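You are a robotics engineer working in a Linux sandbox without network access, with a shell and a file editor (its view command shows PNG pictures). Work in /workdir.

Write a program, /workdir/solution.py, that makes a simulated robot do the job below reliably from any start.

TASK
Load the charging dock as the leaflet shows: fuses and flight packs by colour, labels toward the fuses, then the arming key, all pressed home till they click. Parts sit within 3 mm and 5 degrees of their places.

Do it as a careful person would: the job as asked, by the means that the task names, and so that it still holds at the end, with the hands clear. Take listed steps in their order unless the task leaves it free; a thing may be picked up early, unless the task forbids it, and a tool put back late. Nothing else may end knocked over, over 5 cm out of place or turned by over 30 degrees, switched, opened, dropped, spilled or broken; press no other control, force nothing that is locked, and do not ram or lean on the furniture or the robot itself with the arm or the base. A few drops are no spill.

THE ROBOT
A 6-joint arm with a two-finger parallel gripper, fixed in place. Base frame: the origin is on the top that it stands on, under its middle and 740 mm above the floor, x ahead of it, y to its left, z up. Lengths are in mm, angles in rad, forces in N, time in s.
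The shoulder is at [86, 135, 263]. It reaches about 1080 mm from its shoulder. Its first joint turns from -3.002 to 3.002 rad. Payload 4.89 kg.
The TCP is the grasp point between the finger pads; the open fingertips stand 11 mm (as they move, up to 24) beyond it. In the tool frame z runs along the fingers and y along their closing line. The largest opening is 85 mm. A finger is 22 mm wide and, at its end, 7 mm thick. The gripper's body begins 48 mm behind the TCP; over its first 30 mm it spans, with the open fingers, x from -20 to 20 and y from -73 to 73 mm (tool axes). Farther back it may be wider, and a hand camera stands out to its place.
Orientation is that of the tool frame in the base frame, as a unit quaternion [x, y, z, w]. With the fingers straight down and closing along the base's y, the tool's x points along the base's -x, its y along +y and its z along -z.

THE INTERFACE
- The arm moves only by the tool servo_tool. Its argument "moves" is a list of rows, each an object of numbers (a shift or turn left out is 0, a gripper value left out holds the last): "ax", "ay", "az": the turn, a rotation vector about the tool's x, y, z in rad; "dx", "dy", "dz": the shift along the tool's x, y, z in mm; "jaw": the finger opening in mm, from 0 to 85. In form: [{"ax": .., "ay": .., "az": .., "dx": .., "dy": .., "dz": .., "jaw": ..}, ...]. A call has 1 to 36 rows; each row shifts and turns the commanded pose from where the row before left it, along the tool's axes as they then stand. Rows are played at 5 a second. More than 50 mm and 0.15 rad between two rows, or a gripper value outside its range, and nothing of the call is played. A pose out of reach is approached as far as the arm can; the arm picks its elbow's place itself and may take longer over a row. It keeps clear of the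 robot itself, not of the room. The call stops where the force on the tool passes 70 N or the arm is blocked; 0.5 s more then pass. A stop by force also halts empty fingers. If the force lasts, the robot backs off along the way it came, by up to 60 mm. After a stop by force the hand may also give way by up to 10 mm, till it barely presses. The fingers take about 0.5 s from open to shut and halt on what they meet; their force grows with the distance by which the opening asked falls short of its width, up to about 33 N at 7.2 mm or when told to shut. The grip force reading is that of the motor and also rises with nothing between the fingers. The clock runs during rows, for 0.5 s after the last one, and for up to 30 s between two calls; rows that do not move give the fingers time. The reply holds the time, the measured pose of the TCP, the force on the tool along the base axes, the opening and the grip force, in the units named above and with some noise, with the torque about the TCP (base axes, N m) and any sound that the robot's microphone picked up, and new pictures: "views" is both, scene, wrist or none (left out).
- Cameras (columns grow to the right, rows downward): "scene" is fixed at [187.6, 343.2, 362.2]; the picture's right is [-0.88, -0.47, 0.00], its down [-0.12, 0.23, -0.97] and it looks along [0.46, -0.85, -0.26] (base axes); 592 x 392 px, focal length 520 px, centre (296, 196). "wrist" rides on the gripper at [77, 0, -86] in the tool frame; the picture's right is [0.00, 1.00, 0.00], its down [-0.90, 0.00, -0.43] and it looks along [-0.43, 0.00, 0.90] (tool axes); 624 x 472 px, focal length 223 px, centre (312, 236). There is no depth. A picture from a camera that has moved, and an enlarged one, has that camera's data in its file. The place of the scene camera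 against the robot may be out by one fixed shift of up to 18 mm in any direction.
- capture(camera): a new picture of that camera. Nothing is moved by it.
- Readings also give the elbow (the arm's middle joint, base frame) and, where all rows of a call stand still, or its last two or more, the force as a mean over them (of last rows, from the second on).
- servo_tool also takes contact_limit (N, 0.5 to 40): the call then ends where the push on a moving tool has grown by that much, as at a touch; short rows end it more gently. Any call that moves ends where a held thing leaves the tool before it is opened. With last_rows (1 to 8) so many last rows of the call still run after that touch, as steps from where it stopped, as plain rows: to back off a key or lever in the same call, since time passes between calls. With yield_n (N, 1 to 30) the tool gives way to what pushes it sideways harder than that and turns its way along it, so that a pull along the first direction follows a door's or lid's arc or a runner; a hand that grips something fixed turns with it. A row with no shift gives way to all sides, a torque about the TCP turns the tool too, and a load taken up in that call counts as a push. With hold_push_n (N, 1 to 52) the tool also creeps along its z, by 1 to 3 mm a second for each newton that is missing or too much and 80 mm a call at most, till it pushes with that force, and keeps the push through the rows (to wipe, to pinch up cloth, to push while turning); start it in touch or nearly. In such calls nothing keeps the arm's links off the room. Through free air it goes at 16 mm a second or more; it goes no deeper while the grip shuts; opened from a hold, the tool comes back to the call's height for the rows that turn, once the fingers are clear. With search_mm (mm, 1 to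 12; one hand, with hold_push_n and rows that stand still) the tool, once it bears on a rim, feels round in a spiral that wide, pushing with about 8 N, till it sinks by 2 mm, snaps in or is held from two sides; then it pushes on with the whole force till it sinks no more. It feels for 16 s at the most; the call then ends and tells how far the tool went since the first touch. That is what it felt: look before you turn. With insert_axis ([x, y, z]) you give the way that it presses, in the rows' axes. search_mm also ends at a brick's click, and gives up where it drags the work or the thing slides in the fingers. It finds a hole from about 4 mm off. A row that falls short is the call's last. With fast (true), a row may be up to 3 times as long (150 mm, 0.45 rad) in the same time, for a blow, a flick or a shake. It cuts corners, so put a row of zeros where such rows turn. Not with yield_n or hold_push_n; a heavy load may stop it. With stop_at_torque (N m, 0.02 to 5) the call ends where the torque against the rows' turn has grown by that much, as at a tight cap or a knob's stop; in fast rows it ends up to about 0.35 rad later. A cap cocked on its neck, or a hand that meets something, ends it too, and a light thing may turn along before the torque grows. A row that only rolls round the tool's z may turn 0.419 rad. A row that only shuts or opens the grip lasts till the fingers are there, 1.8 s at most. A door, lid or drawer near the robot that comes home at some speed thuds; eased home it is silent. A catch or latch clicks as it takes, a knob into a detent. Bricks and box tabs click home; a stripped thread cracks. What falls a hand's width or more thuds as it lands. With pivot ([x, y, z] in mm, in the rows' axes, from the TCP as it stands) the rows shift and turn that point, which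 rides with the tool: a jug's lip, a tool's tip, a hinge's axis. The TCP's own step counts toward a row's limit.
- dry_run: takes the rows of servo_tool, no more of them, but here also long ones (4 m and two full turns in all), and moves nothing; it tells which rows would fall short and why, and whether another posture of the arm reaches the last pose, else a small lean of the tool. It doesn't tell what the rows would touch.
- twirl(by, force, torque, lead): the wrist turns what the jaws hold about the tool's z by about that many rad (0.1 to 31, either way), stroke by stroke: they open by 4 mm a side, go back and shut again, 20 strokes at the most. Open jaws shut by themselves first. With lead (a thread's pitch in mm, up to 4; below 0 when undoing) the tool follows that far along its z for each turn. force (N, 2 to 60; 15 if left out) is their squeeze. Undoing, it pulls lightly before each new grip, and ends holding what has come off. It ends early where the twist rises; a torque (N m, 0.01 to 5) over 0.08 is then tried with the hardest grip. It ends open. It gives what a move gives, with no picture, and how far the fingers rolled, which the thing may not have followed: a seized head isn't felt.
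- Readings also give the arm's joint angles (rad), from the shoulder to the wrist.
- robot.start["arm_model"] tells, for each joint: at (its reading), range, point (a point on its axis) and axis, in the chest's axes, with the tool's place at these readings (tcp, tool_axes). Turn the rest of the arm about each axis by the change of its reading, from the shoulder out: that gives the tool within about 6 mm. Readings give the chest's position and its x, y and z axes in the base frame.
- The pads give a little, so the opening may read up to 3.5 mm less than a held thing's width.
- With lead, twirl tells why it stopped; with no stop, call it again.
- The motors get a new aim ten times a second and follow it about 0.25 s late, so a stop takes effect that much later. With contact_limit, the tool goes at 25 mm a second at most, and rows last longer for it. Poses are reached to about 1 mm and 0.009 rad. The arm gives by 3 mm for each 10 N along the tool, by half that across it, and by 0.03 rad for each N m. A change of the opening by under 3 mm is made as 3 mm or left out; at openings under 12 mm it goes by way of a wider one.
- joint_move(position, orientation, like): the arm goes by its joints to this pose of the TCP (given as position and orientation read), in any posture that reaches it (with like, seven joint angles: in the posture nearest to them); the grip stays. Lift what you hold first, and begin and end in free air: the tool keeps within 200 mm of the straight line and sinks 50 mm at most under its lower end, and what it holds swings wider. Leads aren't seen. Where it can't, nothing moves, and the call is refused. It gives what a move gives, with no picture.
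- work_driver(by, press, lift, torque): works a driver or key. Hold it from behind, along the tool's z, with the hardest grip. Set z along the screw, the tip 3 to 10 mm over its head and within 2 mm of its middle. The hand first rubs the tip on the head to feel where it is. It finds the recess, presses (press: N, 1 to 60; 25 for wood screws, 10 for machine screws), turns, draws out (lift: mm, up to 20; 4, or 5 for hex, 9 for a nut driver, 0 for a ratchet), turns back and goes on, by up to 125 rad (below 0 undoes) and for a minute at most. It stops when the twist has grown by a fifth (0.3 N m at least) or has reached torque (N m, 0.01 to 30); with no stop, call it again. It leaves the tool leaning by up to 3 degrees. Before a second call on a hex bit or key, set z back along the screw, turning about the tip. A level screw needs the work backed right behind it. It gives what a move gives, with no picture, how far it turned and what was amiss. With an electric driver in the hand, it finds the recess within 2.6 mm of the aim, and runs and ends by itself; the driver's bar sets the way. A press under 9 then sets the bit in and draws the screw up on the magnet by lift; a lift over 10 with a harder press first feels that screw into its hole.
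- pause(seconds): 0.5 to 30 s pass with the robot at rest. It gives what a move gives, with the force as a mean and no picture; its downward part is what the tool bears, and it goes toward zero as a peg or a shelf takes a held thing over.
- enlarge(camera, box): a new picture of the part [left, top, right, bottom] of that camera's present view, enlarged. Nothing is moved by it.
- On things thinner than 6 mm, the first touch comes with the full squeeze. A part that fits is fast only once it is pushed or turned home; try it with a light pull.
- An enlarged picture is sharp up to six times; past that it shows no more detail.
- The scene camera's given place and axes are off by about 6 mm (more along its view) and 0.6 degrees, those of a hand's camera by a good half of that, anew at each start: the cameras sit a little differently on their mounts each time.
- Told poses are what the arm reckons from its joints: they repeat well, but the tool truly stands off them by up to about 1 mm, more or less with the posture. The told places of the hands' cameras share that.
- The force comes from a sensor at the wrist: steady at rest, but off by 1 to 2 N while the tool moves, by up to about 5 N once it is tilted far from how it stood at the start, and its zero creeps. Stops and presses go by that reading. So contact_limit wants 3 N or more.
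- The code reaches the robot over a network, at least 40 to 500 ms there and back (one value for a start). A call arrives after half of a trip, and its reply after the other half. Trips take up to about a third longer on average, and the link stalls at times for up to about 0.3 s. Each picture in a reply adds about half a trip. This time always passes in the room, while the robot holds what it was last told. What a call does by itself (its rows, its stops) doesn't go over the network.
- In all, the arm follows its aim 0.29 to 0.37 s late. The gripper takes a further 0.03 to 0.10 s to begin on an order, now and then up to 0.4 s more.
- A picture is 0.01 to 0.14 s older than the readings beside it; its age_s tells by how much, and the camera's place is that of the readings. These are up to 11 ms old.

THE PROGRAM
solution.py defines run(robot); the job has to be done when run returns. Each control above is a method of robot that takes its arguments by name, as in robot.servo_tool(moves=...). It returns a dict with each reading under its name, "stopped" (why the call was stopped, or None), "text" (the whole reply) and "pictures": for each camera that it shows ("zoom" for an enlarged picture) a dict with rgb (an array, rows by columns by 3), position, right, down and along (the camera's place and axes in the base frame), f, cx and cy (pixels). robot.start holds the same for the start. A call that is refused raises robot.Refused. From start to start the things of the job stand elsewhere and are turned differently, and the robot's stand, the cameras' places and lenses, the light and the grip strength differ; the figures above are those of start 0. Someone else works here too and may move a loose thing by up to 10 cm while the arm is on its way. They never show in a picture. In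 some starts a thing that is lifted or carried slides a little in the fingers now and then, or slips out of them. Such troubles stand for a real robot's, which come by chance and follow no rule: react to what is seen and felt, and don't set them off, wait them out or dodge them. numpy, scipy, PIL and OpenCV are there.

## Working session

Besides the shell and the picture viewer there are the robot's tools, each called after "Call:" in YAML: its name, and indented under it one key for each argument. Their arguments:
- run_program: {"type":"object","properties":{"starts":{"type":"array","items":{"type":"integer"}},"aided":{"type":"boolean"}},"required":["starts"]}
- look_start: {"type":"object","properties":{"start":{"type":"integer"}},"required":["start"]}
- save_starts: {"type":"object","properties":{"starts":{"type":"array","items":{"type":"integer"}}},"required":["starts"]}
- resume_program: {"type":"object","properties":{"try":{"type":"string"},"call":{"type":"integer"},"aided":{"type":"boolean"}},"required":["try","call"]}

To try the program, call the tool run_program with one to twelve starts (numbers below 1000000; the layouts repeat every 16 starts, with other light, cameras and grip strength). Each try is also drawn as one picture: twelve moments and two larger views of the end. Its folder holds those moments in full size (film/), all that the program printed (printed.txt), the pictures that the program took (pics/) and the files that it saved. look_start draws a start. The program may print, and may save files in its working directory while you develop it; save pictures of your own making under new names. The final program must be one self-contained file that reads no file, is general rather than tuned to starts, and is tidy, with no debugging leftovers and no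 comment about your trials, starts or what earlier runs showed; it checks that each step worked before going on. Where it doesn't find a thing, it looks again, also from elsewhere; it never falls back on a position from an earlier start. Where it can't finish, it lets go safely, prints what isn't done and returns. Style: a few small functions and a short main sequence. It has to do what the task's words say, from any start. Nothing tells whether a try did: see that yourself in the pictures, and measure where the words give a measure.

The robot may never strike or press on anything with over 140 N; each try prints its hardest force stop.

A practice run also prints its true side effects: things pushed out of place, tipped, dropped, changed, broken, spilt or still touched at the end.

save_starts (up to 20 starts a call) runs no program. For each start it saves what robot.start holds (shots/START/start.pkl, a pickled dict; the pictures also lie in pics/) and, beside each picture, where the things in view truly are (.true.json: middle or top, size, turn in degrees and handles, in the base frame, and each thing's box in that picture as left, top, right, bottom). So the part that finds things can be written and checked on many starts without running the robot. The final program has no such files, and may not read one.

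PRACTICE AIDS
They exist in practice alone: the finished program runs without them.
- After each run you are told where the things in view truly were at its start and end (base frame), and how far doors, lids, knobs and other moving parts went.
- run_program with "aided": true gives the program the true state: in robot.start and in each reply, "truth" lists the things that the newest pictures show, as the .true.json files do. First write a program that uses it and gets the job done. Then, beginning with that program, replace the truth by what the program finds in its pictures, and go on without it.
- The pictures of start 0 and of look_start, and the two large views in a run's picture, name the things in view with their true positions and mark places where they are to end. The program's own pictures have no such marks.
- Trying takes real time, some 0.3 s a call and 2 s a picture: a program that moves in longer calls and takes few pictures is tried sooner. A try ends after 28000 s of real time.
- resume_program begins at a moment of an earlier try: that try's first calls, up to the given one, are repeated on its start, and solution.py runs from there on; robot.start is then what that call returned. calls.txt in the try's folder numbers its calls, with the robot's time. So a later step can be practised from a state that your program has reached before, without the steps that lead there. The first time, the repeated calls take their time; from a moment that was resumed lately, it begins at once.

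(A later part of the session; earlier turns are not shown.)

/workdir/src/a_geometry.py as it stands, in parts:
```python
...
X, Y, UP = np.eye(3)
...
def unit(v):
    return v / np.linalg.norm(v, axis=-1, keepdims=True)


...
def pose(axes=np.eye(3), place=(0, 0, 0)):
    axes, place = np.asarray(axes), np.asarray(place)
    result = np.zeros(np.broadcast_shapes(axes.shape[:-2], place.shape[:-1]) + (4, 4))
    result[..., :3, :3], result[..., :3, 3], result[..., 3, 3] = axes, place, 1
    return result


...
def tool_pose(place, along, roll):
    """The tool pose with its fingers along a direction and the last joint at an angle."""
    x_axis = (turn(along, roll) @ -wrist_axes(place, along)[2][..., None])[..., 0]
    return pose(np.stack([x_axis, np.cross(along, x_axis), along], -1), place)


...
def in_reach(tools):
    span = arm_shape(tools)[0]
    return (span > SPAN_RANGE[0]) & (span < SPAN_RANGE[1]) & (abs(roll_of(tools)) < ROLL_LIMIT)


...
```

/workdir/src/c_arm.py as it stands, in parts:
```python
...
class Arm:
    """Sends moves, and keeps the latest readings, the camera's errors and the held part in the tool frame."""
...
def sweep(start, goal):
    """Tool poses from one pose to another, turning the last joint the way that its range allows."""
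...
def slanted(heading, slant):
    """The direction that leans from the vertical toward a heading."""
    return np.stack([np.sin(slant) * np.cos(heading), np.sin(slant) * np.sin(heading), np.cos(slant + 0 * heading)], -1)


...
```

```bash
cd /workdir && cat src/a_geometry.py src/b_vision.py src/c_arm.py > solution.py && cat >> solution.py <<'E'

def run(robot):
    import pickle, re
    arm = Arm(robot)
    rng = np.random.default_rng(0)
    out = []
    while len(out) < 700:
        heading, lean = rng.uniform(0, 2 * np.pi), np.radians(rng.uniform(35, 66))
        place = np.array([rng.uniform(400, 900), rng.uniform(-200, 100), rng.uniform(20, 160)])
        along = -slanted(np.array(heading), lean)
        if len(out) % 3:
            y = rng.choice([-1, 1]) * unit(np.cross(UP, along))
            goal = pose(np.column_stack([np.cross(y, along), y, along]), place)
        else:
            goal = tool_pose(place, along, rng.uniform(-2.9, 2.9))
        if not in_reach(goal):
            continue
        path = sweep(arm.tool, goal)
        at, rows = arm.tool, []
        for step in path[np.unique(np.linspace(0, len(path) - 1, 9).round().astype(int))[1:]]:
            spin = Rotation.from_matrix(at[:3, :3].T @ step[:3, :3]).as_rotvec()
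            rows.append(dict(zip(("dx", "dy", "dz", "ax", "ay", "az"), np.concatenate([(step - at)[:3, 3] @ at[:3, :3], spin]).tolist())))
            at = step
        out.append((goal, len(rows), robot.dry_run(moves=rows)["text"]))
    pickle.dump(out, open("reach.pkl", "wb"))
E
```

```text
(no output)
```

Call:
run_program:
  starts: [34]
  aided: true

```text
start 34: the program ran to its end; ended at 180 s after 700 calls; force stops 0; side effects: none; picture: runs/016_start34/film.png
truly, at the start (base frame, mm): charging dock middle [682.0, -217.0, 22.0], turned -172.0 degrees; blue fuse middle [595.0, -106.0, 3.0], turned -98.0 degrees; blue flight pack middle [936.0, -230.0, 29.0], turned -168.0 degrees; red fuse middle [624.0, -8.0, 11.0], turned -81.0 degrees; red flight pack middle [734.0, -103.0, 29.0], turned 41.0 degrees; yellow fuse middle [542.0, 56.0, 10.0], turned 167.0 degrees; yellow flight pack middle [893.0, 7.0, 29.0], turned 157.0 degrees; red fuse middle [543.0, -99.0, 3.0], turned 154.0 degrees; red flight pack middle [812.0, 30.0, 29.0], turned -136.0 degrees; blue fuse middle [672.0, 81.0, 3.0], turned -16.0 degrees; blue flight pack middle [704.0, 35.0, 29.0], turned 6.0 degrees; yellow fuse middle [692.0, -105.0, 3.0], turned 98.0 degrees; yellow flight pack middle [739.0, -18.0, 29.0], turned 126.0 degrees; arming key middle [518.0, -158.0, 21.0], turned -18.0 degrees; folded teal t-shirt middle [383.0, -85.0, 31.0], turned -179.0 degrees; folded teal t-shirt middle [376.0, -89.0, 10.0], turned 179.0 degrees
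truly, at the end (base frame, mm): charging dock middle [682.0, -217.0, 22.0], turned -172.0 degrees; blue fuse middle [595.0, -106.0, 3.0], turned -98.0 degrees; blue flight pack middle [936.0, -230.0, 29.0], turned -168.0 degrees; red fuse middle [624.0, -8.0, 11.0], turned -81.0 degrees; red flight pack middle [734.0, -103.0, 29.0], turned 41.0 degrees; yellow fuse middle [542.0, 56.0, 10.0], turned 167.0 degrees; yellow flight pack middle [893.0, 7.0, 29.0], turned 157.0 degrees; red fuse middle [543.0, -99.0, 3.0], turned 154.0 degrees; red flight pack middle [812.0, 30.0, 29.0], turned -136.0 degrees; blue fuse middle [672.0, 81.0, 3.0], turned -16.0 degrees; blue flight pack middle [704.0, 35.0, 29.0], turned 6.0 degrees; yellow fuse middle [692.0, -105.0, 3.0], turned 98.0 degrees; yellow flight pack middle [739.0, -18.0, 29.0], turned 126.0 degrees; arming key middle [518.0, -158.0, 21.0], turned -18.0 degrees; folded teal t-shirt middle [383.0, -85.0, 31.0], turned -179.0 degrees; folded teal t-shirt middle [376.0, -89.0, 10.0], turned 179.0 degrees
```

```bash
cd /workdir && wc -l src/*.py && cat src/a_geometry.py src/c_arm.py
```

```text
  211 src/a_geometry.py
  360 src/b_vision.py
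  160 src/c_arm.py
  299 src/d_plan.py
  180 src/e_survey.py
  226 src/f_actions.py
 1436 total
"""Load the charging dock: six fuses, six flight packs, then the arming key.

Poses are 4x4 matrices in the base frame (mm). A part's own frame lies in the middle of its
coloured body and is parallel to the dock's frame once the part is home. The dock's frame lies
in the middle of its top: x runs from channel 1 to the key, y from the fuses to the packs.
"""
from collections import Counter
from contextlib import suppress
from dataclasses import dataclass, field, replace
from functools import lru_cache, partial
from itertools import product

import cv2
import numpy as np
from scipy import ndimage
from scipy.optimize import least_squares, minimize
from scipy.spatial.distance import cdist
from scipy.spatial.transform import Rotation

X, Y, UP = np.eye(3)

# The arm and the hand.
SHOULDER = np.array([60.0, 0.0, 263.0])
SIDE_STEP, WRIST_STEP, TOOL_LENGTH = 134.0, 100.0, 242.0
SPAN_RANGE, ROLL_LIMIT = (170.0, 810.0), 2.95
PAD_HALF_WIDTH = 11.0
GIVE = 0.15
CAMERA = np.array([[0, -0.9029, -0.4299, 77], [1, 0, 0, 0], [0, -0.4299, 0.9029, -86], [0, 0, 0, 1]])

# The dock and the fuse board.
COLOURS = ("blue", "red", "yellow")
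DOCK_HALF, DOCK_HEIGHT = np.array([130.0, 62.0]), 36.0
CHANNEL_X = -105.4 + 36.0 * np.arange(6)
KEY_X, SOCKET_Y, BAY_Y = 111.6, -32.0, 26.0
PATCHES = np.array([[x, -7.0, 13.6, 14.1] for x in CHANNEL_X] + [[KEY_X, -3.0, 10.05, 8.05]])
SOCKET_HALF, SOCKET_HEIGHT = np.array([11.5, 4.75]), 8.0
PACK_THICKNESS, EDGE_RADIUS = {"blue": 19.0, "red": 15.0, "yellow": 23.0}, 0.7
BOARD_HALF, BOARD_HEIGHT = np.array([80.0, 55.0]), 8.0
HOLDERS = list(product((-55.0, 0.0, 55.0), (-30.0, 30.0)))
DEPTH = {"fuse": 7.0, "pack": 22.0, "key": 15.0}
LEAST_DEPTH = {"fuse": 7.0, "pack": 10.0, "key": 9.0}
PUSH = {"fuse": 20.0, "pack": 32.0, "key": 32.0}

# Heights over the table that clear all parts, and the leaflet too.
AIRSPACE, SKY = 75.0, 280.0


def log(*a):  #DBG
    print(*[np.round(v, 1) if isinstance(v, np.ndarray) else round(float(v), 2) if isinstance(v, (float, np.floating)) else v for v in a], file=LOG, flush=True)  #DBG
import sys; LOG = sys.stdout; np.set_printoptions(suppress=True, linewidth=200)  #DBG
class Trouble(Exception):
    """A step did not work out."""


# ---------------------------------------------------------------- geometry

def unit(v):
    return v / np.linalg.norm(v, axis=-1, keepdims=True)


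def turn(axis, angle):
    return Rotation.from_rotvec(np.asarray(axis) * np.asarray(angle)[..., None]).as_matrix()


def pose(axes=np.eye(3), place=(0, 0, 0)):
    axes, place = np.asarray(axes), np.asarray(place)
    result = np.zeros(np.broadcast_shapes(axes.shape[:-2], place.shape[:-1]) + (4, 4))
    result[..., :3, :3], result[..., :3, 3], result[..., 3, 3] = axes, place, 1
    return result


def nudge(change):
    """A small shift (mm) and turn (hundredths of a rad) as a pose."""
    return pose(cv2.Rodrigues(np.asarray(change[3:6], float) / 100)[0], change[:3])


def carry(frame, points):
    """Points of a frame (or of a stack of frames) in the outer frame."""
    return np.asarray(points) @ np.swapaxes(frame[..., :3, :3], -1, -2) + frame[..., None, :3, 3]


def raised(frame, height):
    return pose(frame[..., :3, :3], frame[..., :3, 3] + np.asarray(height)[..., None] * UP)


def angle_between(a, b):
    trace = (a[..., :3, :3] * b[..., :3, :3]).sum((-1, -2))
    return np.arccos(np.clip((trace - 1) / 2, -1, 1))


def corners(low, high):
    return np.array(list(product(*zip(low, high))), float)


def lattice(low, high, step):
    ticks = [np.linspace(a, b, int(np.ceil(abs(b - a) / step)) + 1) for a, b in zip(low, high)]
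    return np.stack(np.meshgrid(*ticks, indexing="ij"), -1).reshape(-1, len(ticks))


def outward(point):
    """The level direction from the robot to a point."""
    return unit((point - SHOULDER) * [1, 1, 0])


# ---------------------------------------------------------------- the robot's shape

def fingertip(width):
    """How far the fingertips stand beyond the TCP at this opening."""
    return np.sqrt(57.15 ** 2 - (width / 2 - 5.3) ** 2) - 32.7


def hand_points(width):
    """Points on the hand's outline in the tool frame; the upper ones keep a margin."""
    finger = [lattice((-11, 0, 0), (11, 7, 0), 3.5), lattice((-11, 0, -6.5), (11, 13.3, -6.5), 5.5)]
    finger += [lattice((x, 0, -3), (x, 7, -3), 7) for x in (-11, 11)]
    for back, half, out in ((11, 11, 13.3), (17, 11, 13.3), (24, 16, 15), (33, 18, 33), (45, 21, 39),
                            (60, 23, 52), (78, 24, 66)):
        finger.append(lattice((-half, 0, -back), (half, min(out, 78 - width / 2), -back), 12))
    finger = np.vstack(finger) + [0, width / 2, fingertip(width)]
    ring = 46 * turn(UP, np.arange(12) * np.pi / 6)[:, :, 0]
    return np.vstack([finger, finger * [1, -1, 1], *(ring - UP * z for z in range(75, 310, 33)),
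                      lattice((-56, -24, -130), (-56, 24, -76), 14),
                      lattice((60, -21, -86), (60, 21, -86), 14), lattice((73, -21, -78), (73, 21, -78), 14),
                      lattice((86, -21, -72), (86, 21, -72), 14), lattice((96, -21, -85), (96, 21, -85), 14),
                      lattice((107, -21, -98), (107, 21, -98), 14)])


def wrist_axes(place, along):
    """The wrist's middle, the normal of the arm's plane and the fifth joint's axis."""
    wrist = place - TOOL_LENGTH * along
    offset = wrist - SHOULDER
    radius = np.maximum(np.hypot(offset[..., 0], offset[..., 1]), SIDE_STEP)
    heading = np.arctan2(offset[..., 1], offset[..., 0]) - np.arcsin(SIDE_STEP / radius)
    normal = np.stack([-np.sin(heading), np.cos(heading), 0 * heading], -1)
    return wrist, normal, unit(np.cross(along, normal))


def roll_of(tools):
    """The last joint's angle at these tool poses."""
    fifth = wrist_axes(tools[..., :3, 3], tools[..., :3, 2])[2]
    return np.arctan2((fifth * tools[..., :3, 1]).sum(-1), -(fifth * tools[..., :3, 0]).sum(-1))


def tool_pose(place, along, roll):
    """The tool pose with its fingers along a direction and the last joint at an angle."""
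    x_axis = (turn(along, roll) @ -wrist_axes(place, along)[2][..., None])[..., 0]
    return pose(np.stack([x_axis, np.cross(along, x_axis), along], -1), place)


def arm_shape(tools):
    """The distance that the elbow has to span for these tool poses, and points under the wrist and the forearm."""
    wrist, normal, fifth = wrist_axes(tools[..., :3, 3], tools[..., :3, 2])
    second = wrist - WRIST_STEP * fifth
    first = second - SIDE_STEP * normal
    ahead = ((first - SHOULDER) * np.cross(normal, UP)).sum(-1)
    span = np.where(ahead < SPAN_RANGE[0], ahead, np.linalg.norm(first - SHOULDER, axis=-1))
    joints = np.stack([second, (first + second) / 2, first, first - 25 * normal, first + 110 * unit(SHOULDER - first)], -2)
    underside = np.array([[0, 0, -60], [52, 0, -40], [-52, 0, -40], [0, 52, -40], [0, -52, -40]])
    return span, (joints[..., None, :] + underside).reshape(span.shape + (25, 3))


def in_reach(tools):
    span = arm_shape(tools)[0]
    return (span > SPAN_RANGE[0]) & (span < SPAN_RANGE[1]) & (abs(roll_of(tools)) < ROLL_LIMIT)


class Relief:
    """A map of how high things stand, with one cell to a square millimetre."""
    SIZE = 1400

    @classmethod
    def level(cls, height):
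        return cls(np.zeros(2), np.full((cls.SIZE, cls.SIZE), height, np.float32))

    def __init__(self, origin, heights):
        self.origin, self.heights, self.widened = origin, heights, {0: heights}

    def at(self, points, margin=0):
        """The greatest height within a margin around each point."""
        if margin not in self.widened:
            self.widened[margin] = cv2.dilate(self.heights, disc(margin))
        cells = np.clip(np.rint(points[..., :2] - self.origin), 0, self.SIZE - 1).astype(np.intp)
        return self.widened[margin][cells[..., 1], cells[..., 0]]

    def above(self, height):
        """The same map with nothing lower than a height."""
        return Relief(self.origin, np.maximum(self.heights, np.float32(height)))

    def add(self, points):
        """Enter the convex body around these points."""
        inside = cover(points, self.origin, self.heights.shape)
        self.heights[inside] = np.maximum(self.heights[inside], points[:, 2].max())

    def depth(self, points, margin=0):
        return (self.at(points, margin) - points[..., 2]).max(-1)

    def lift_needed(self, tools, width, margin=0):
        """How far each tool pose has to rise to be clear; infinite where it is out of reach."""
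        lift = np.maximum(self.depth(carry(tools, hand_points(width)), margin), self.depth(arm_shape(tools)[1]))
        return np.where(in_reach(tools), lift, np.inf)


def disc(radius):
    return cv2.getStructuringElement(cv2.MORPH_ELLIPSE, (2 * radius + 1, 2 * radius + 1))


def cover(points, origin, shape):
    """The cells of a map that lie under the convex body around these points."""
    inside = np.zeros(shape, np.uint8)
    cv2.fillConvexPoly(inside, cv2.convexHull(np.int32((points[:, :2] - origin) * 16)), 1, shift=4)
    return inside > 0


# ---------------------------------------------------------------- moving and looking

class Arm:
    """Sends moves, and keeps the latest readings, the camera's errors and the held part in the tool frame."""

    def __init__(self, robot):
        self.robot, self.mount, self.clicks, self.load = robot, np.zeros(6), 0, None
        self.whites = [white_of(robot.start["pictures"]["wrist"])]
        self.note(robot.start)

    def note(self, reply):
        self.tool = pose(Rotation.from_quat(reply["orientation"]).as_matrix(), reply["position"])
        self.width, self.force = reply["width"], np.array(reply["contact_force"])
        self.clicks += "click" in str(reply.get("heard", ""))
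        self.stopped = reply.get("stopped")
        self.reply = reply  #DBG

    def follow(self, legs, jaw=None, rest=0, **options):
        """Go straight through (pose, step) legs, then rest for some rows. True if nothing stopped the move."""
        at, rows = self.tool, []
        for goal, step in legs:
            shift = goal[:3, 3] - at[:3, 3]
            spin = Rotation.from_matrix(at[:3, :3].T @ goal[:3, :3]).as_rotvec()
            count = int(max(np.linalg.norm(shift) / step, np.linalg.norm(spin) / 0.147)) + 1
            for _ in range(count):
                values = np.concatenate([shift @ at[:3, :3], spin]) / count
                at = at @ pose(turn(values[3:], 1.0), values[:3])
                rows.append(dict(zip(("dx", "dy", "dz", "ax", "ay", "az"), values.tolist())))
        rows += [{"dz": 0.0} for _ in range(rest)]
        if jaw is not None:
            rows[0]["jaw"] = float(jaw)
        for first in range(0, len(rows), 36):
            self.note(self.robot.servo_tool(moves=rows[first:first + 36], **options))
            if self.stopped:
                return False
        return True

    def holds(self):
        return self.load is not None and self.width > 0.8

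    def shape(self, jaw):
        """Points on the hand, as it is and at another opening, and on what it holds."""
        load = [carry(self.load.frame, lattice(*self.load.bounds, 10))] if self.load else []
        return np.vstack([hand_points(self.width), hand_points(self.width if jaw is None else jaw), *load])

    def gap_to(self, goal):
        return np.linalg.norm(goal[:3, 3] - self.tool[:3, 3]) + 200 * angle_between(goal, self.tool)

    def grip(self, width):
        self.note(self.robot.servo_tool(moves=[{"jaw": float(width)}]))

    def picture(self, target=None, span=None):
        """The hand camera's whole view, or a window about a span wide around a point."""
        if target is None:
            picture = self.robot.capture(camera="wrist")["pictures"]["wrist"]
            self.whites.append(white_of(picture))
        else:
            lens = self.robot.start["pictures"]["wrist"]
            size = np.array(lens["rgb"].shape[1::-1], float)
            local = carry(np.linalg.inv(self.tool @ CAMERA @ nudge(self.mount)), target)[0]
            half = size / 2 * np.clip(lens["f"] * span / local[2] / size[1], 1 / 6, 0.9)
            middle = np.clip([lens["cx"], lens["cy"]] + lens["f"] * local[:2] / local[2], half, size - half)
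            box = [*(middle - half).tolist(), *(middle + half).tolist()]
            picture = self.robot.enlarge(camera="wrist", box=box)["pictures"]["zoom"]
        return View(picture, np.median(self.whites, 0), self.mount)


def sweep(start, goal):
    """Tool poses from one pose to another, turning the last joint the way that its range allows."""
    for count in range(1, 120):
        share = np.linspace(0, 1, count + 1)
        blend = start + share[:, None, None] * (goal - start)
        path = tool_pose(blend[:, :3, 3], unit(blend[:, :3, 2]), np.interp(share, (0, 1), (roll_of(start), roll_of(goal))))
        if angle_between(path[1:], path[:-1]).max() < 0.14 and np.linalg.norm(path[1, :3, 3] - path[0, :3, 3]) < 40:
            break
    return path


def aloft(tools, airspace, shape):
    """The tool poses, raised until the shape is clear and drawn in until they are in reach."""
    tools = tools.copy()
    for _ in range(12):
        span, links = arm_shape(tools)
        lift = np.maximum(airspace.depth(carry(tools, shape), 12), airspace.depth(links)) + 8
        excess = span - np.clip(span, *SPAN_RANGE)
        tools[:, :3, 3] += np.outer(np.maximum(lift, 0), UP) - 1.1 * excess[:, None] * outward(tools[:, :3, 3])
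    return tools


def travel(arm, goal, airspace, jaw=None):
    """Rise into free air and go through it, to the goal or to the nearest free place over it."""
    shape = arm.shape(jaw)
    for _ in range(3):
        start, end = aloft(np.array([arm.tool, goal]), airspace, shape)
        if arm.gap_to(start) > 4:
            arm.follow([(start, 20)])
        arm.follow([(step, 49) for step in aloft(sweep(arm.tool, end)[1:], airspace, shape)], jaw, rest=2)
        if arm.load and not arm.holds():
            raise Trouble("the part slipped from the fingers")
        if arm.gap_to(end) < 8:
            return
        log("   travel gap", arm.gap_to(end), arm.stopped, arm.tool[:3, 3], end[:3, 3], arm_shape(end)[0], roll_of(end))  #DBG
    raise Trouble(f"the arm did not get to its place ({arm.stopped})")


def settle(arm, goal, within):
    """Go carefully to the goal, and correct until the tool stands right over it."""
    for tries in range(10):
        if not arm.follow([(goal, 5)], contact_limit=6) and arm.gap_to(goal) > 4 and tries:
            raise Trouble("something is in the way")
        if np.linalg.norm((goal - arm.tool)[:2, 3]) < within + 0.04 * tries and arm.gap_to(goal) < 4:
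            return


def touch_down(arm, goal, beyond):
    """Come down on a goal, and feel on for a way beyond it until something is touched."""
    settle(arm, raised(goal, 7), 0.6)
    for _ in range(2):
        arm.follow([(raised(goal, -beyond), 1)], contact_limit=3)
        if arm.tool[2, 3] < goal[2, 3] + 2.5:
            return
    raise Trouble("something is under the fingers")


def bear(arm, tare, force):
    """Shift the aim so that the tool bears straight down with a force; the arm gives twice as much along the tool."""
    along, excess = arm.tool[:3, 2], arm.force - tare - force * UP
    shift = GIVE * (excess + along * (along @ excess))
    arm.follow([(pose(arm.tool[:3, :3], arm.tool[:3, 3] + shift), 2)], rest=2)


def slanted(heading, slant):
    """The direction that leans from the vertical toward a heading."""
    return np.stack([np.sin(slant) * np.cos(heading), np.sin(slant) * np.sin(heading), np.cos(slant + 0 * heading)], -1)


def dome(slants, count):
    return np.vstack([UP, *(slanted(np.arange(count) * 2 * np.pi / count, slant) for slant in slants)])


def viewpoint(relief, airspace, targets, side, distance, like):
    """A tool pose, turned much like a given one, whose camera sees the targets from about this side."""
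    middle = targets.mean(0)
    sides = dome((0.25, 0.45, 0.65, 0.85), 18)
    along = np.repeat(-dome((0.25, 0.5, 0.75), 12), 21, axis=0)
    for side in [side, *sides[np.argsort(-sides @ side)]]:
        if relief.depth(middle + np.arange(12, distance, 3)[:, None] * side) > max(relief.depth(middle[None]), 0):
            continue
        place = middle + distance * side
        axes = tool_pose(place + 86 * along, along, np.resize(np.linspace(-2.6, 2.6, 21), len(along)))[:, :3, :3]
        axes = np.concatenate([[like[:3, :3]], axes])
        x, y, z = np.moveaxis((targets - place) @ (axes @ CAMERA[:3, :3]), -1, 0)
        axes = axes[((abs(x) < 1.05 * z) & (y > -0.75 * z) & (y < 0.03 * z)).all(1)]
        tools = pose(axes, place - axes @ CAMERA[:3, 3])
        tools = tools[airspace.lift_needed(tools, 85, 12) < -9]
        if len(tools):
            return tools[(abs(roll_of(tools) - roll_of(like)) + angle_between(tools, like) + tools[:, 2, 2]).argmin()]
    raise Trouble("there is no place to look from")
```

```bash
cd /workdir && cat src/d_plan.py src/f_actions.py
```

```text
# ---------------------------------------------------------------- the bench and what stands on it

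@dataclass(eq=False)
class Slot:
    """A place in the dock, and whether its part has been pressed home."""
    kind: str
    channel: int
    colour: str
    filled: bool = False

    def part(self, dock):
        """The part as it is to sit."""
        part = Part(self.kind, self.colour, dock)
        x = KEY_X if self.kind == "key" else CHANNEL_X[self.channel]
        y, rim = (SOCKET_Y, SOCKET_HEIGHT) if self.kind == "fuse" else (BAY_Y, 0)
        return replace(part, frame=dock @ pose(place=[x, y, rim - DEPTH[self.kind] - part.bounds[0][2]]))

    def __str__(self):
        return "the arming key" if self.kind == "key" else f"the {self.colour} {self.kind} of channel {self.channel + 1}"


class Bench:
    """What is known of the table: the dock, the fuse board, the loose parts and the room between them."""

    def __init__(self, dock, colours, board):
        self.dock, self.board, self.loose, self.stands = dock, board, [], np.zeros((0, 3))
        self.table = dock[2, 3] - DOCK_HEIGHT
        self.front = dock[:3, 1] * np.sign((board - dock)[:3, 3] @ dock[:3, 1])
        self.middle = dock[:3, 3].copy()
        self.origin = self.middle[:2] - Relief.SIZE / 2
        self.slots = [Slot(kind, i, colour) for kind in ("fuse", "pack") for i, colour in enumerate(colours)]
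        self.slots.append(Slot("key", 6, "green"))

    def spot(self, along, ahead):
        """A point on the table, by its distances along the dock and in front of it."""
        flat = self.middle + along * np.cross(self.front, UP) + ahead * self.front
        return np.array([*flat[:2], self.table])

    def seated(self):
        return [slot.part(self.dock) for slot in self.slots if slot.filled]

    def fixtures(self):
        """The corners of the tops of the dock, the board and their sockets."""
        def block(frame, middle, half, top):
            return carry(frame, corners([*np.subtract(middle, half), top], [*np.add(middle, half), top]))

        return [block(self.dock, (0, 0), DOCK_HALF, 0), block(self.board, (0, 0), BOARD_HALF, 0),
                *(block(self.dock, (x, SOCKET_Y), SOCKET_HALF, SOCKET_HEIGHT) for x in CHANNEL_X),
                *(block(self.board, middle, SOCKET_HALF, SOCKET_HEIGHT) for middle in HOLDERS)]

    def ground_under(self, point):
        """The height of the dock's top, the board's or the table's, whichever lies under a point."""
        for frame, half in ((self.dock, DOCK_HALF), (self.board, BOARD_HALF)):
            if (abs((point - frame[:3, 3]) @ frame[:3, :2]) < half).all():
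                return frame[2, 3]
        return self.table

    def floor(self):
        """The cells that are known to be table: those between the things that stand or stood on it."""
        return cover(np.vstack([self.stands, *self.fixtures()]), self.origin, (Relief.SIZE, Relief.SIZE))

    def surroundings(self):
        """The heights to allow for around the known things: clutter near by, the leaflet behind, walls beyond."""
        ticks = np.arange(Relief.SIZE, dtype=np.float32) - Relief.SIZE / 2
        x, y = ticks[None, :], ticks[:, None]
        away = cv2.distanceTransform(np.uint8(~self.floor()), cv2.DIST_L2, 5)
        beside = np.maximum(abs(x * self.front[1] - y * self.front[0]) - 180, 0)
        leaflet = 1.42 * (0.5 * beside - x * self.front[0] - y * self.front[1] - 72)
        for stand in self.stands[(self.stands - self.middle) @ self.front < 60] - self.middle:
            leaflet = np.minimum(leaflet, 2 * (np.hypot(x - stand[0], y - stand[1]) - 45))
        walls = 2 * (away - 220) * (x * outward(self.middle)[0] + y * outward(self.middle)[1] > 0)
        return np.maximum(np.clip(2 * (away - 45), 0, 55), np.minimum(np.maximum(leaflet, walls), SKY))

    def relief_with(self, parts):
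        relief = Relief(self.origin, np.float32(self.table + self.surroundings()))
        for body in self.fixtures() + [part.corners for part in parts]:
            relief.add(body)
        return relief

    def relief(self, without=None):
        return self.relief_with([part for part in self.loose + self.seated() if part is not without])

    def airspace(self):
        """The heights to travel over, which still hold if a part has been moved."""
        return self.relief().above(self.table + AIRSPACE)


# ---------------------------------------------------------------- choosing grasps

@dataclass
class Grasps:
    """Tool poses in a part's frame, with the part's width, the opening to come with, and what each costs."""
    tools: np.ndarray
    widths: np.ndarray
    openings: np.ndarray
    costs: np.ndarray

    def __getitem__(self, which):
        return Grasps(self.tools[which], self.widths[which], self.openings[which], self.costs[which])

    def best(self, count):
        order = np.argsort(self.costs)[:count]
        return self[order[np.isfinite(self.costs[order])]]

    def various(self):
        """Of grasps that are turned alike, only the first."""
        return self[np.unique(np.round(self.tools[:, :3, :3].reshape(-1, 9), 2), axis=0, return_index=True)[1]]


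@dataclass
class Move:
    """A part, its grasp, and the frame to bring it to: its seat, or else a resting place on the table."""
    cost: float
    part: Part = None
    grasp: Grasps = None
    frame: np.ndarray = None
    home: bool = False


def pad_area(part, axis, tools, width):
    """The share of the part's gripped side that lies under the pad, for tool poses in the part's frame."""
    low, high = part.bounds if part.kind == "pack" else (-part.half, part.half)
    share = (lattice((0, 0), (13, 13), 1) + 0.5) / 14
    face = np.insert(share, axis, 0.5, axis=1) * (high - low) + low
    x, _, z = np.moveaxis((face - tools[:, None, :3, 3]) @ tools[:, :3, :3], -1, 0)
    return ((abs(x) < PAD_HALF_WIDTH) & (z < fingertip(width))).mean(1)


def grips_across(part, closing, width):
    """Tool poses that close along this direction, at all leans, offsets and depths."""
    depths = {"fuse": (9.5, 7), "pack": (26, 20, 14), "key": (30, 25, 21)}[part.kind]
    lean, offset, depth = np.array(list(product(np.radians(np.arange(-60, 61, 5)), np.arange(-14, 15, 2), depths))).T
    level = unit(np.cross(UP, closing))
    upward = np.cross(closing, level)
    middle = part.corners.mean(0)
    height = ((part.corners - middle) @ upward).max() - depth + PAD_HALF_WIDTH * abs(np.sin(lean))
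    along = turn(closing, lean) @ -upward
    tips = middle + offset[:, None] * level + height[:, None] * upward
    axes = np.stack([np.cross(closing, along), np.broadcast_to(closing, along.shape), along], -1)
    return pose(axes, tips - fingertip(width) * along), upward


def grasps_of(part, relief):
    """The ways to take the part where it lies."""
    found = []
    for axis, sign, play in product(range(3), (1, -1), (8, 4)):
        closing, width = sign * part.frame[:3, axis], np.ptp(part.bounds, axis=0)[axis]
        if abs(closing[2]) > 0.75:
            continue
        tools, upward = grips_across(part, closing, width)
        opening = max(width + play, 14)
        lift = np.maximum(relief.lift_needed(tools, opening, 1), relief.lift_needed(tools, width, 1)) + 0.4
        tools[:, :3, 3] += np.clip(lift, 0, 99)[:, None] * upward / upward[2]
        local = np.linalg.inv(part.frame) @ tools
        area, by_ends = pad_area(part, axis, local, width), axis == 2
        good = (area > (0.4 if by_ends else 0.12)) & in_reach(raised(tools, 100))
        tools, local, area = tools[good], local[good], area[good]
        tight = relief.lift_needed(tools, opening, 4) > 0
        costs = 1 / area + 3 * tight + (play < 8) + 4 * by_ends + 2 * (1 + tools[:, 2, 2]) + 0.1 * abs(roll_of(tools))
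        costs[relief.lift_needed(tools, opening, 1) > 0] = np.inf
        found.append((local, np.full(len(local), width), np.full(len(local), opening), costs))
    return Grasps(*map(np.concatenate, zip(*found))).best(None)


def twins(part, frames):
    """The frames, and for a part that looks the same from behind, their half turns too."""
    halves = [0.0] if part.kind == "pack" else [0.0, np.pi]
    return (frames[..., None, :, :] @ pose(turn(UP, np.array(halves)))).reshape(-1, 4, 4)


def lifts_at(grasps, frames, relief, margin):
    """For each frame and grasp, how far the hand is from being clear, be it shut or just open."""
    lifts = np.zeros((len(frames), len(grasps.costs)))
    for width in set(grasps.widths):
        tools = frames[:, None] @ grasps.tools[grasps.widths == width]
        lift = np.maximum(relief.lift_needed(tools, max(width + 5, 14), margin), relief.lift_needed(tools, width, margin))
        lifts[:, grasps.widths == width] = np.where(in_reach(raised(tools, 100)), lift, np.inf)
    return lifts


def into_seat(grasps, seat, relief):
    """The grasps that can press a part into its seat, with what each then costs, and the seat's frame for each."""
    frames = twins(seat, seat.frame)
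    grasps = grasps[grasps.tools[:, 2, 2] < -0.7]
    costs = grasps.costs + 8 * (1 + grasps.tools[:, 2, 2]) + 0.1 * abs(roll_of(frames[:, None] @ grasps.tools))
    short = lifts_at(grasps, frames, relief, 1) + 1.5
    costs += 2 * (short > 0) + (lifts_at(grasps, frames, relief, 3) > 0)
    costs[short > DEPTH[seat.kind] - LEAST_DEPTH[seat.kind]] = np.inf
    return replace(grasps, costs=costs.min(0)), frames[costs.argmin(0)]


def rests(part, place):
    """The frames in which the part stays put at a place on the table: a fuse lies flat, the others stand."""
    axes = turn(UP, np.arange(24) * np.pi / 12) @ RESTS[int(part.kind == "fuse")]
    return pose(axes, place + part.half[1 if part.kind == "fuse" else 2] * UP)


def free_places(bench, relief, near):
    """Places on the table with room around them, the roomy and near ones first."""
    free = bench.floor() & (relief.heights < bench.table + 1)
    room = cv2.distanceTransform(np.uint8(free), cv2.DIST_L2, 5)[::16, ::16]
    cells = np.argwhere(room > 18)
    places = np.column_stack([16 * cells[:, ::-1] + bench.origin, np.full(len(cells), bench.table)])
    return places[np.argsort(np.linalg.norm(places - near, axis=1) - 12 * np.minimum(room[tuple(cells.T)], 45))]


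def onto_table(part, grasps, frames, relief):
    """The best of the grasps and resting frames to set the part down with. A fuse may tip flat from an edge."""
    tips = np.array([0, 0.4, -0.4, 0.8, -0.8] if part.kind == "fuse" else [0.0])
    tipped = frames[:, None] @ pose(turn(X, tips))
    lowest = carry(tipped, corners(*part.bounds))[..., 2].min(-1)
    frames = twins(part, raised(tipped, lowest[:, :1] - lowest))
    drops = np.maximum(lifts_at(grasps, frames, relief, 4), 0)
    costs = grasps.costs + drops + 4 * abs(frames[:, 2, 2:3]) * (part.kind == "fuse")
    costs = np.where(drops < 4, costs + 0.1 * abs(roll_of(frames[:, None] @ grasps.tools)), np.inf)
    if not np.isfinite(costs).any():
        return Move(np.inf)
    frame, grasp = np.unravel_index(costs.argmin(), costs.shape)
    return Move(costs.min(), part, grasps[grasp], frames[frame])


def by_way_of_table(bench, relief, part, seat, grasps):
    """The best move to a resting place from which the part can then be taken to its seat."""
    sample = rests(part, SHOULDER * [1, 1, 0] + 500 * X + bench.table * UP)[0]
    seconds = into_seat(grasps_of(replace(part, frame=sample), Relief.level(bench.table)), seat, relief)[0]
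    seconds = seconds[seconds.openings - seconds.widths > 6].best(16)
    grasps, best = grasps.various(), Move(np.inf)
    for tried, place in enumerate(free_places(bench, relief, (part.place + seat.place) / 2)[:120]):
        if tried > 8 and best.part or not len(grasps.costs):
            break
        frames = rests(part, place)
        clear = lifts_at(seconds, frames, relief, 7) < 0
        onward = np.where(clear, seconds.costs, np.inf).min(1, initial=np.inf)
        if clear.any():
            move = onto_table(part, grasps, frames[onward < onward.min() + 0.4], relief)
            best = min(best, replace(move, cost=0.5 * move.cost + onward.min() + 1.5), key=lambda m: m.cost)
    return best


def move_for(bench, part, seat):
    """The best move that brings this part to its seat, or nearer to that."""
    relief = bench.relief(without=part)
    grasps = grasps_of(part, relief)
    direct, frames = into_seat(grasps, seat, relief)
    moves = [Move(direct.costs[i], part, direct[i], frames[i], True) for i in np.argsort(direct.costs)[:1]]
    if not moves or moves[0].cost > 5:
        moves.append(by_way_of_table(bench, relief, part, seat, grasps))
    return min(moves, key=lambda move: move.cost)


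def aside(bench, part, grasps, shunned=None):
    """A move to the nearest free place on the table that is well away from a point."""
    relief = bench.relief(without=part)
    places = free_places(bench, relief, part.place)
    if shunned is not None:
        places = places[np.linalg.norm(places - shunned, axis=1) > 130]
    for place in places[:120]:
        move = onto_table(part, grasps, rests(part, place), relief)
        if move.part:
            return move
    return Move(np.inf)


def make_room(bench, part, shunned):
    """A move that takes a part well away from a point."""
    return aside(bench, part, grasps_of(part, bench.relief(without=part)).various().best(30), shunned)


def next_move(bench, slot):
    """The best move toward filling a slot. What is in the way, or would be walled in by the packs, is set aside."""
    full = bench.relief_with([other.part(bench.dock) for other in bench.slots if other.kind == "pack"])
    for part in bench.loose if slot.kind == "pack" else ():
        if np.linalg.norm(part.place - bench.dock[:3, 3]) < 250 and not len(grasps_of(part, full).costs):
            move = make_room(bench, part, bench.dock[:3, 3])
            if move.part:
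                return move
    parts = [part for part in bench.loose if (part.kind, part.colour) == (slot.kind, slot.colour)]
    best = min((move_for(bench, part, slot.part(bench.dock)) for part in parts), key=lambda m: m.cost, default=Move(np.inf))
    pairs = sorted(product(parts, bench.loose), key=lambda pair: np.linalg.norm(pair[0].place - pair[1].place))
    for part, other in pairs:
        if best.cost == np.inf and 0 < np.linalg.norm(part.place - other.place) < 80:
            best = make_room(bench, other, part.place)
    if best.cost == np.inf:
        raise Trouble(f"no {slot.colour} {slot.kind} can be taken")
    return best


def press_pose(seat, relief):
    """The most upright tool pose at which the shut fingertips lie on the middle of a seated part's top."""
    top = carry(seat.frame, seat.bounds[1] * UP)[0]
    along = np.repeat(-dome((0.1, 0.2, 0.3, 0.4), 24), 9, axis=0)
    tools = tool_pose(top - fingertip(0) * along, along, np.resize(np.linspace(-2, 2, 9), len(along)))
    costs = tools[:, 2, 2] + 0.001 * abs(roll_of(tools))
    costs[(relief.lift_needed(tools, 0, 1) > 5) | ~in_reach(raised(tools, 60))] = np.inf
    if costs.min() == np.inf:
        raise Trouble("the fingers cannot get at the part's top")
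    return tools[costs.argmin()]


# ---------------------------------------------------------------- handling the parts

def line_up(arm, bench, part, grasp):
    """From over the part, turned as for the grasp, see that it is still there and where exactly."""
    airspace, planes = bench.airspace(), []
    for side in (-35, 35):
        travel(arm, part.frame @ grasp.tools @ pose(place=[0, side, 0]), airspace, 85)
        planes.append(outline(arm.picture(part.place, part.span + 15), part))
    planes = np.vstack(planes)
    frame = refine(part, np.vstack([part.planes, planes, planes]), [0, 1, 2, 5])[0]
    score = misfit(overhang(part, frame, planes)) if len(planes) else np.inf
    log("   line up", len(planes), score, (frame - part.frame)[:3, 3], 100 * angle_between(frame, part.frame))  #DBG
    if score > 0.8 or np.linalg.norm((frame - part.frame)[:3, 3]) > 3:
        raise Trouble(f"the {part.colour} {part.kind} is not where it was")
    part.frame = frame


def gripped(part, tool):
    """The part in the tool frame, once the pads have centred it and lie flat on it."""
    frame = np.linalg.inv(tool) @ part.frame
    side = frame[:3, abs(frame[1, :3]).argmax()]
    held = replace(part, frame=pose(turn(np.cross(side * np.sign(side[1]), Y), 1.0) @ frame[:3, :3], frame[:3, 3]))
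    log("   off centre", held.corners[:, 1].mean())  #DBG
    held.frame[1, 3] -= held.corners[:, 1].mean()
    return held


def take(arm, bench, part, grasp):
    line_up(arm, bench, part, grasp)
    goal = part.frame @ grasp.tools
    travel(arm, goal, bench.airspace(), grasp.openings)
    lying = part.kind == "fuse" and abs(part.frame[2, 2]) < 0.8
    touch_down(arm, goal, 1.5 * lying)
    log("   down", (arm.tool - goal)[:3, 3], bool(arm.stopped), arm.force)  #DBG
    arm.grip(0)
    if abs(arm.width - grasp.widths + 1) > 3:
        raise Trouble(f"the fingers did not close on the {part.colour} {part.kind} as they should ({arm.width} mm)")
    arm.load = gripped(part, arm.tool)
    bench.loose.remove(part)
    check_load(arm)  #DBG
    arm.follow([(raised(arm.tool, 12), 3)])
    log("   took", arm.width, arm.reply["grip_force"], arm.reply["clock"])  #DBG


def check_load(arm):
    """See how the part lies in the fingers now, for it may have slid."""
    seen = replace(arm.load, frame=arm.tool @ arm.load.frame)
    view = arm.picture(seen.place, seen.span + 5)
    planes = outline(view, seen)
    if not len(planes):
        raise Trouble("the part is not in the fingers")
    planes = np.hstack([planes[:, :3] @ arm.tool[:3, :3], carry(np.linalg.inv(arm.tool), planes[:, 3:])])
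    before = misfit(overhang(arm.load, arm.load.frame, planes))
    frame, score = refine(arm.load, planes, [0, 1, 2, 4])
    change = frame @ np.linalg.inv(pose(arm.load.frame[:3, :3]))
    log("   in hand", before, score, (frame - arm.load.frame)[:3, 3], np.degrees(np.arcsin(change[0, 2])), "truth", *truth_of(arm, seen))  #DBG
    DUMP.append(dict(kind=seen.kind, colour=seen.colour, load=arm.load.frame.copy(), tool=arm.tool, camera=view.frame, f=view.f, centre=view.centre, rgb=np.uint8(view.rgb.clip(0, 255)), truth=truth_of(arm, seen), width=arm.width, clock=arm.reply["clock"]))  #DBG


def truth_of(arm, part):  #DBG
    things = [t for t in arm.robot.truth if t["name"].split()[-1] == part.kind and "centre" in t]  #DBG
    if not things: return [None]  #DBG
    t = min(things, key=lambda t: np.linalg.norm(t["centre"] - part.corners.mean(0)))  #DBG
    return (t["centre"] - part.corners.mean(0)) @ arm.tool[:3, :3], t["tilt"] - np.degrees(np.arccos(min(1, part.frame[2, 2]))), (t["yaw"] - np.degrees(np.arctan2(part.frame[1, 0], part.frame[0, 0])) + 90) % 180 - 90  #DBG


def release(arm):
    arm.grip(min(max(arm.width + 5, 14), 85))
    arm.load = None
    arm.follow([(raised(arm.tool, 25), 6)])


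def set_down(arm, bench, frame):
    """Put the held part on the table, and look how it has come to lie."""
    travel(arm, frame @ np.linalg.inv(arm.load.frame), bench.airspace())
    check_load(arm)
    part, goal = replace(arm.load, frame=frame), frame @ np.linalg.inv(arm.load.frame)
    touch_down(arm, raised(goal, max(bench.relief().lift_needed(goal, arm.width), 0)), 3)
    log("   set", (arm.tool - goal)[:3, 3], bool(arm.stopped))  #DBG
    release(arm)
    bench.loose.append(part)
    if not inspect(arm, bench, part):
        raise Trouble(f"the {part.colour} {part.kind} is not where it was put")


def enter(arm, goal, dock, kind):
    """Feel around the goal until the part's end sinks into the opening. Gives the force reading without load."""
    rim = goal[2, 3] + DEPTH[kind]
    for x, y in ((0, 0), (0, 1), (0, -1), (1, 0), (-1, 0), (0, 2), (0, -2), (1, 1), (-1, -1), (1, -1), (-1, 1)):
        aim = pose(goal[:3, :3], goal[:3, 3] + 1.3 * dock[:3, :2] @ (x, y))
        settle(arm, raised(aim, DEPTH[kind] + 3), 0.3)
        arm.follow([], rest=3)
        tare = arm.force
        before = (arm.tool - goal)[:3, 3] @ dock[:3, :3]  #DBG
        arm.follow([(raised(arm.tool, rim - 5 - arm.tool[2, 3]), 0.7)], contact_limit=3)
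        touch = arm.tool[2, 3]
        log("   probe", x, y, before, "->", (arm.tool - goal)[:3, 3] @ dock[:3, :3], (arm.force - tare) @ dock[:3, :3], bool(arm.stopped))  #DBG
        for force in (5, 8, 9):
            if arm.tool[2, 3] < min(touch - 1, rim - 1) or arm.tool[2, 3] < rim - 3:
                return tare
            bear(arm, tare, force)
            log("      bear", force, (arm.tool - goal)[:3, 3] @ dock[:3, :3], (arm.force - tare) @ dock[:3, :3])  #DBG
        if arm.tool[2, 3] < min(touch - 1, rim - 1):
            return tare
        arm.follow([(raised(arm.tool, 5), 3)])
    raise Trouble(f"the {kind} did not go into its opening")


def press(arm, lowest, tare, limit):
    """Push straight down until the click, a height or a force is reached, then ease off. True at a click."""
    clicks, force = arm.clicks, 0
    if arm.force[2] - tare[2] < 3 and arm.tool[2, 3] > lowest + 3:
        arm.follow([(raised(arm.tool, lowest + 2 - arm.tool[2, 3]), 1.2)], contact_limit=4)
    for _ in range(24):
        log("      press", force, (arm.tool - GOAL[0])[:3, 3] @ GOAL[1][:3, :3], (arm.force - tare) @ GOAL[1][:3, :3])  #DBG
        if arm.clicks > clicks or arm.tool[2, 3] < lowest or arm.force[2] - tare[2] > limit:
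            break
        force = max(arm.force[2] - tare[2], 0) + 4
        bear(arm, tare, force)
    bear(arm, tare, 1)
    return arm.clicks > clicks


def press_on_top(arm, bench, seat):
    """Press a part that stands in its opening home with the shut fingers."""
    goal = press_pose(seat, bench.relief())
    GOAL[:] = goal, bench.dock  #DBG
    travel(arm, goal, bench.relief_with([replace(seat, frame=raised(seat.frame, 20))]).above(bench.table + AIRSPACE), 0)
    settle(arm, raised(goal, DEPTH[seat.kind] + 6), 0.5)
    arm.follow([], rest=3)
    clicked = press(arm, goal[2, 3] - 4, arm.force, 40)
    arm.follow([(raised(arm.tool, 25), 6)])
    return clicked


def insert(arm, bench, slot, frame):
    """Bring the held part over its seat, put it in and press it home."""
    in_dock = np.linalg.inv(bench.dock) @ frame
    travel(arm, frame @ np.linalg.inv(arm.load.frame), bench.airspace())
    seen = dock_seen(bench, arm.picture())
    if seen is None or np.linalg.norm((seen @ in_dock - frame)[:2, 3]) > 2:
        find_dock(arm, bench)
        travel(arm, bench.dock @ in_dock @ np.linalg.inv(arm.load.frame), bench.airspace())
    else: log("   by hover", (seen @ in_dock - frame)[:3, 3] @ bench.dock[:3, :3])  #DBG
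    check_load(arm)
    goal = bench.dock @ in_dock @ np.linalg.inv(arm.load.frame)
    GOAL[:] = goal, bench.dock  #DBG
    short = bench.relief().lift_needed(goal, max(arm.width + 5, 14), 1) + 0.5
    if short > DEPTH[slot.kind] - LEAST_DEPTH[slot.kind] + 3:
        raise Trouble("there is no room for the fingers")
    clicks = arm.clicks
    tare = enter(arm, goal, bench.dock, slot.kind)
    clicked = arm.clicks > clicks or press(arm, goal[2, 3] + max(short, -12), tare, PUSH[slot.kind])
    log("   seated", clicked, (arm.tool - goal)[:3, 3] @ bench.dock[:3, :3], "short", short, arm.reply["clock"])  #DBG
    release(arm)
    if not clicked and not press_on_top(arm, bench, slot.part(bench.dock)):
        print("NO CLICK", slot); slot.filled = True; return  #DBG
        raise Trouble(f"{slot} did not click")
    slot.filled = True


def let_go(arm, bench):
    """Free the hand: set down what it holds, and rise."""
    if arm.holds():
        held = replace(arm.load, frame=arm.tool @ arm.load.frame)
        grasp = Grasps(np.linalg.inv(arm.load.frame)[None], np.array([arm.width]), np.zeros(1), np.zeros(1))
        move = aside(bench, held, grasp)
        if move.part:
            return set_down(arm, bench, move.frame)
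    release(arm)


def fill(arm, bench, slot):
    """Get a part home in this slot, looking over the bench anew whenever a step has gone wrong."""
    troubled = False
    for _ in range(10):
        try:
            if troubled:
                let_go(arm, bench)
                find_dock(arm, bench)
                survey(arm, bench)
            troubled, move = False, next_move(bench, slot)
            log("call", arm.robot.n, slot, "<-", move.part.kind, move.part.place, "home" if move.home else move.frame[:3, 3], move.cost, move.grasp.widths, np.degrees(np.arccos(np.clip([-(move.part.frame @ move.grasp.tools)[2, 2], -(move.frame @ move.grasp.tools)[2, 2]], -1, 1))))  #DBG
            take(arm, bench, move.part, move.grasp)
            if move.home:
                return insert(arm, bench, slot, move.frame)
            set_down(arm, bench, move.frame)
        except Trouble as trouble:
            print(f"Trying again for {slot}: {trouble}.")
            log("TROUBLE", trouble); TROUBLES.append(1)  #DBG
            if len(TROUBLES) > 4: raise  #DBG
            troubled = True
    raise Trouble(f"{slot} could not be put in")



DUMP, TROUBLES, GOAL = [], [], []  #DBG
class Spy:  #DBG
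    def __init__(s, robot): s.robot, s.start, s.Refused, s.truth, s.n = robot, robot.start, robot.Refused, [], 0  #DBG
    def __getattr__(s, name):  #DBG
        def call(**k):  #DBG
            r = getattr(s.robot, name)(**k); s.n += 1  #DBG
            if r.get("truth"): s.truth = r["truth"]  #DBG
            if "heard" in r: log("      heard", r["heard"], name, "call", s.n)  #DBG
            if r.get("stopped") and "as much as was asked" not in r["stopped"]: log("      STOP", r["stopped"][:150], "call", s.n)  #DBG
            return r  #DBG
        return call  #DBG
def run(robot):
    robot = Spy(robot)  #DBG
    arm, bench = Arm(robot), None
    try:
        bench = find_bench(arm)
        calibrate(arm, bench)
        survey(arm, bench)
        for slot in bench.slots:
            fill(arm, bench, slot)
        print("The dock is loaded.")
    except (Trouble, robot.Refused) as trouble:
        left = ", ".join(str(slot) for slot in bench.slots if not slot.filled) if bench else "all parts"
        print(f"Stopped, as {trouble}. Not home: {left}.")
    if bench:
        with suppress(Trouble):
            travel(arm, raised(arm.tool, 60), bench.airspace())
    import pickle, gzip; pickle.dump(DUMP, gzip.open("dump.pkl.gz", "wb"))  #DBG
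```

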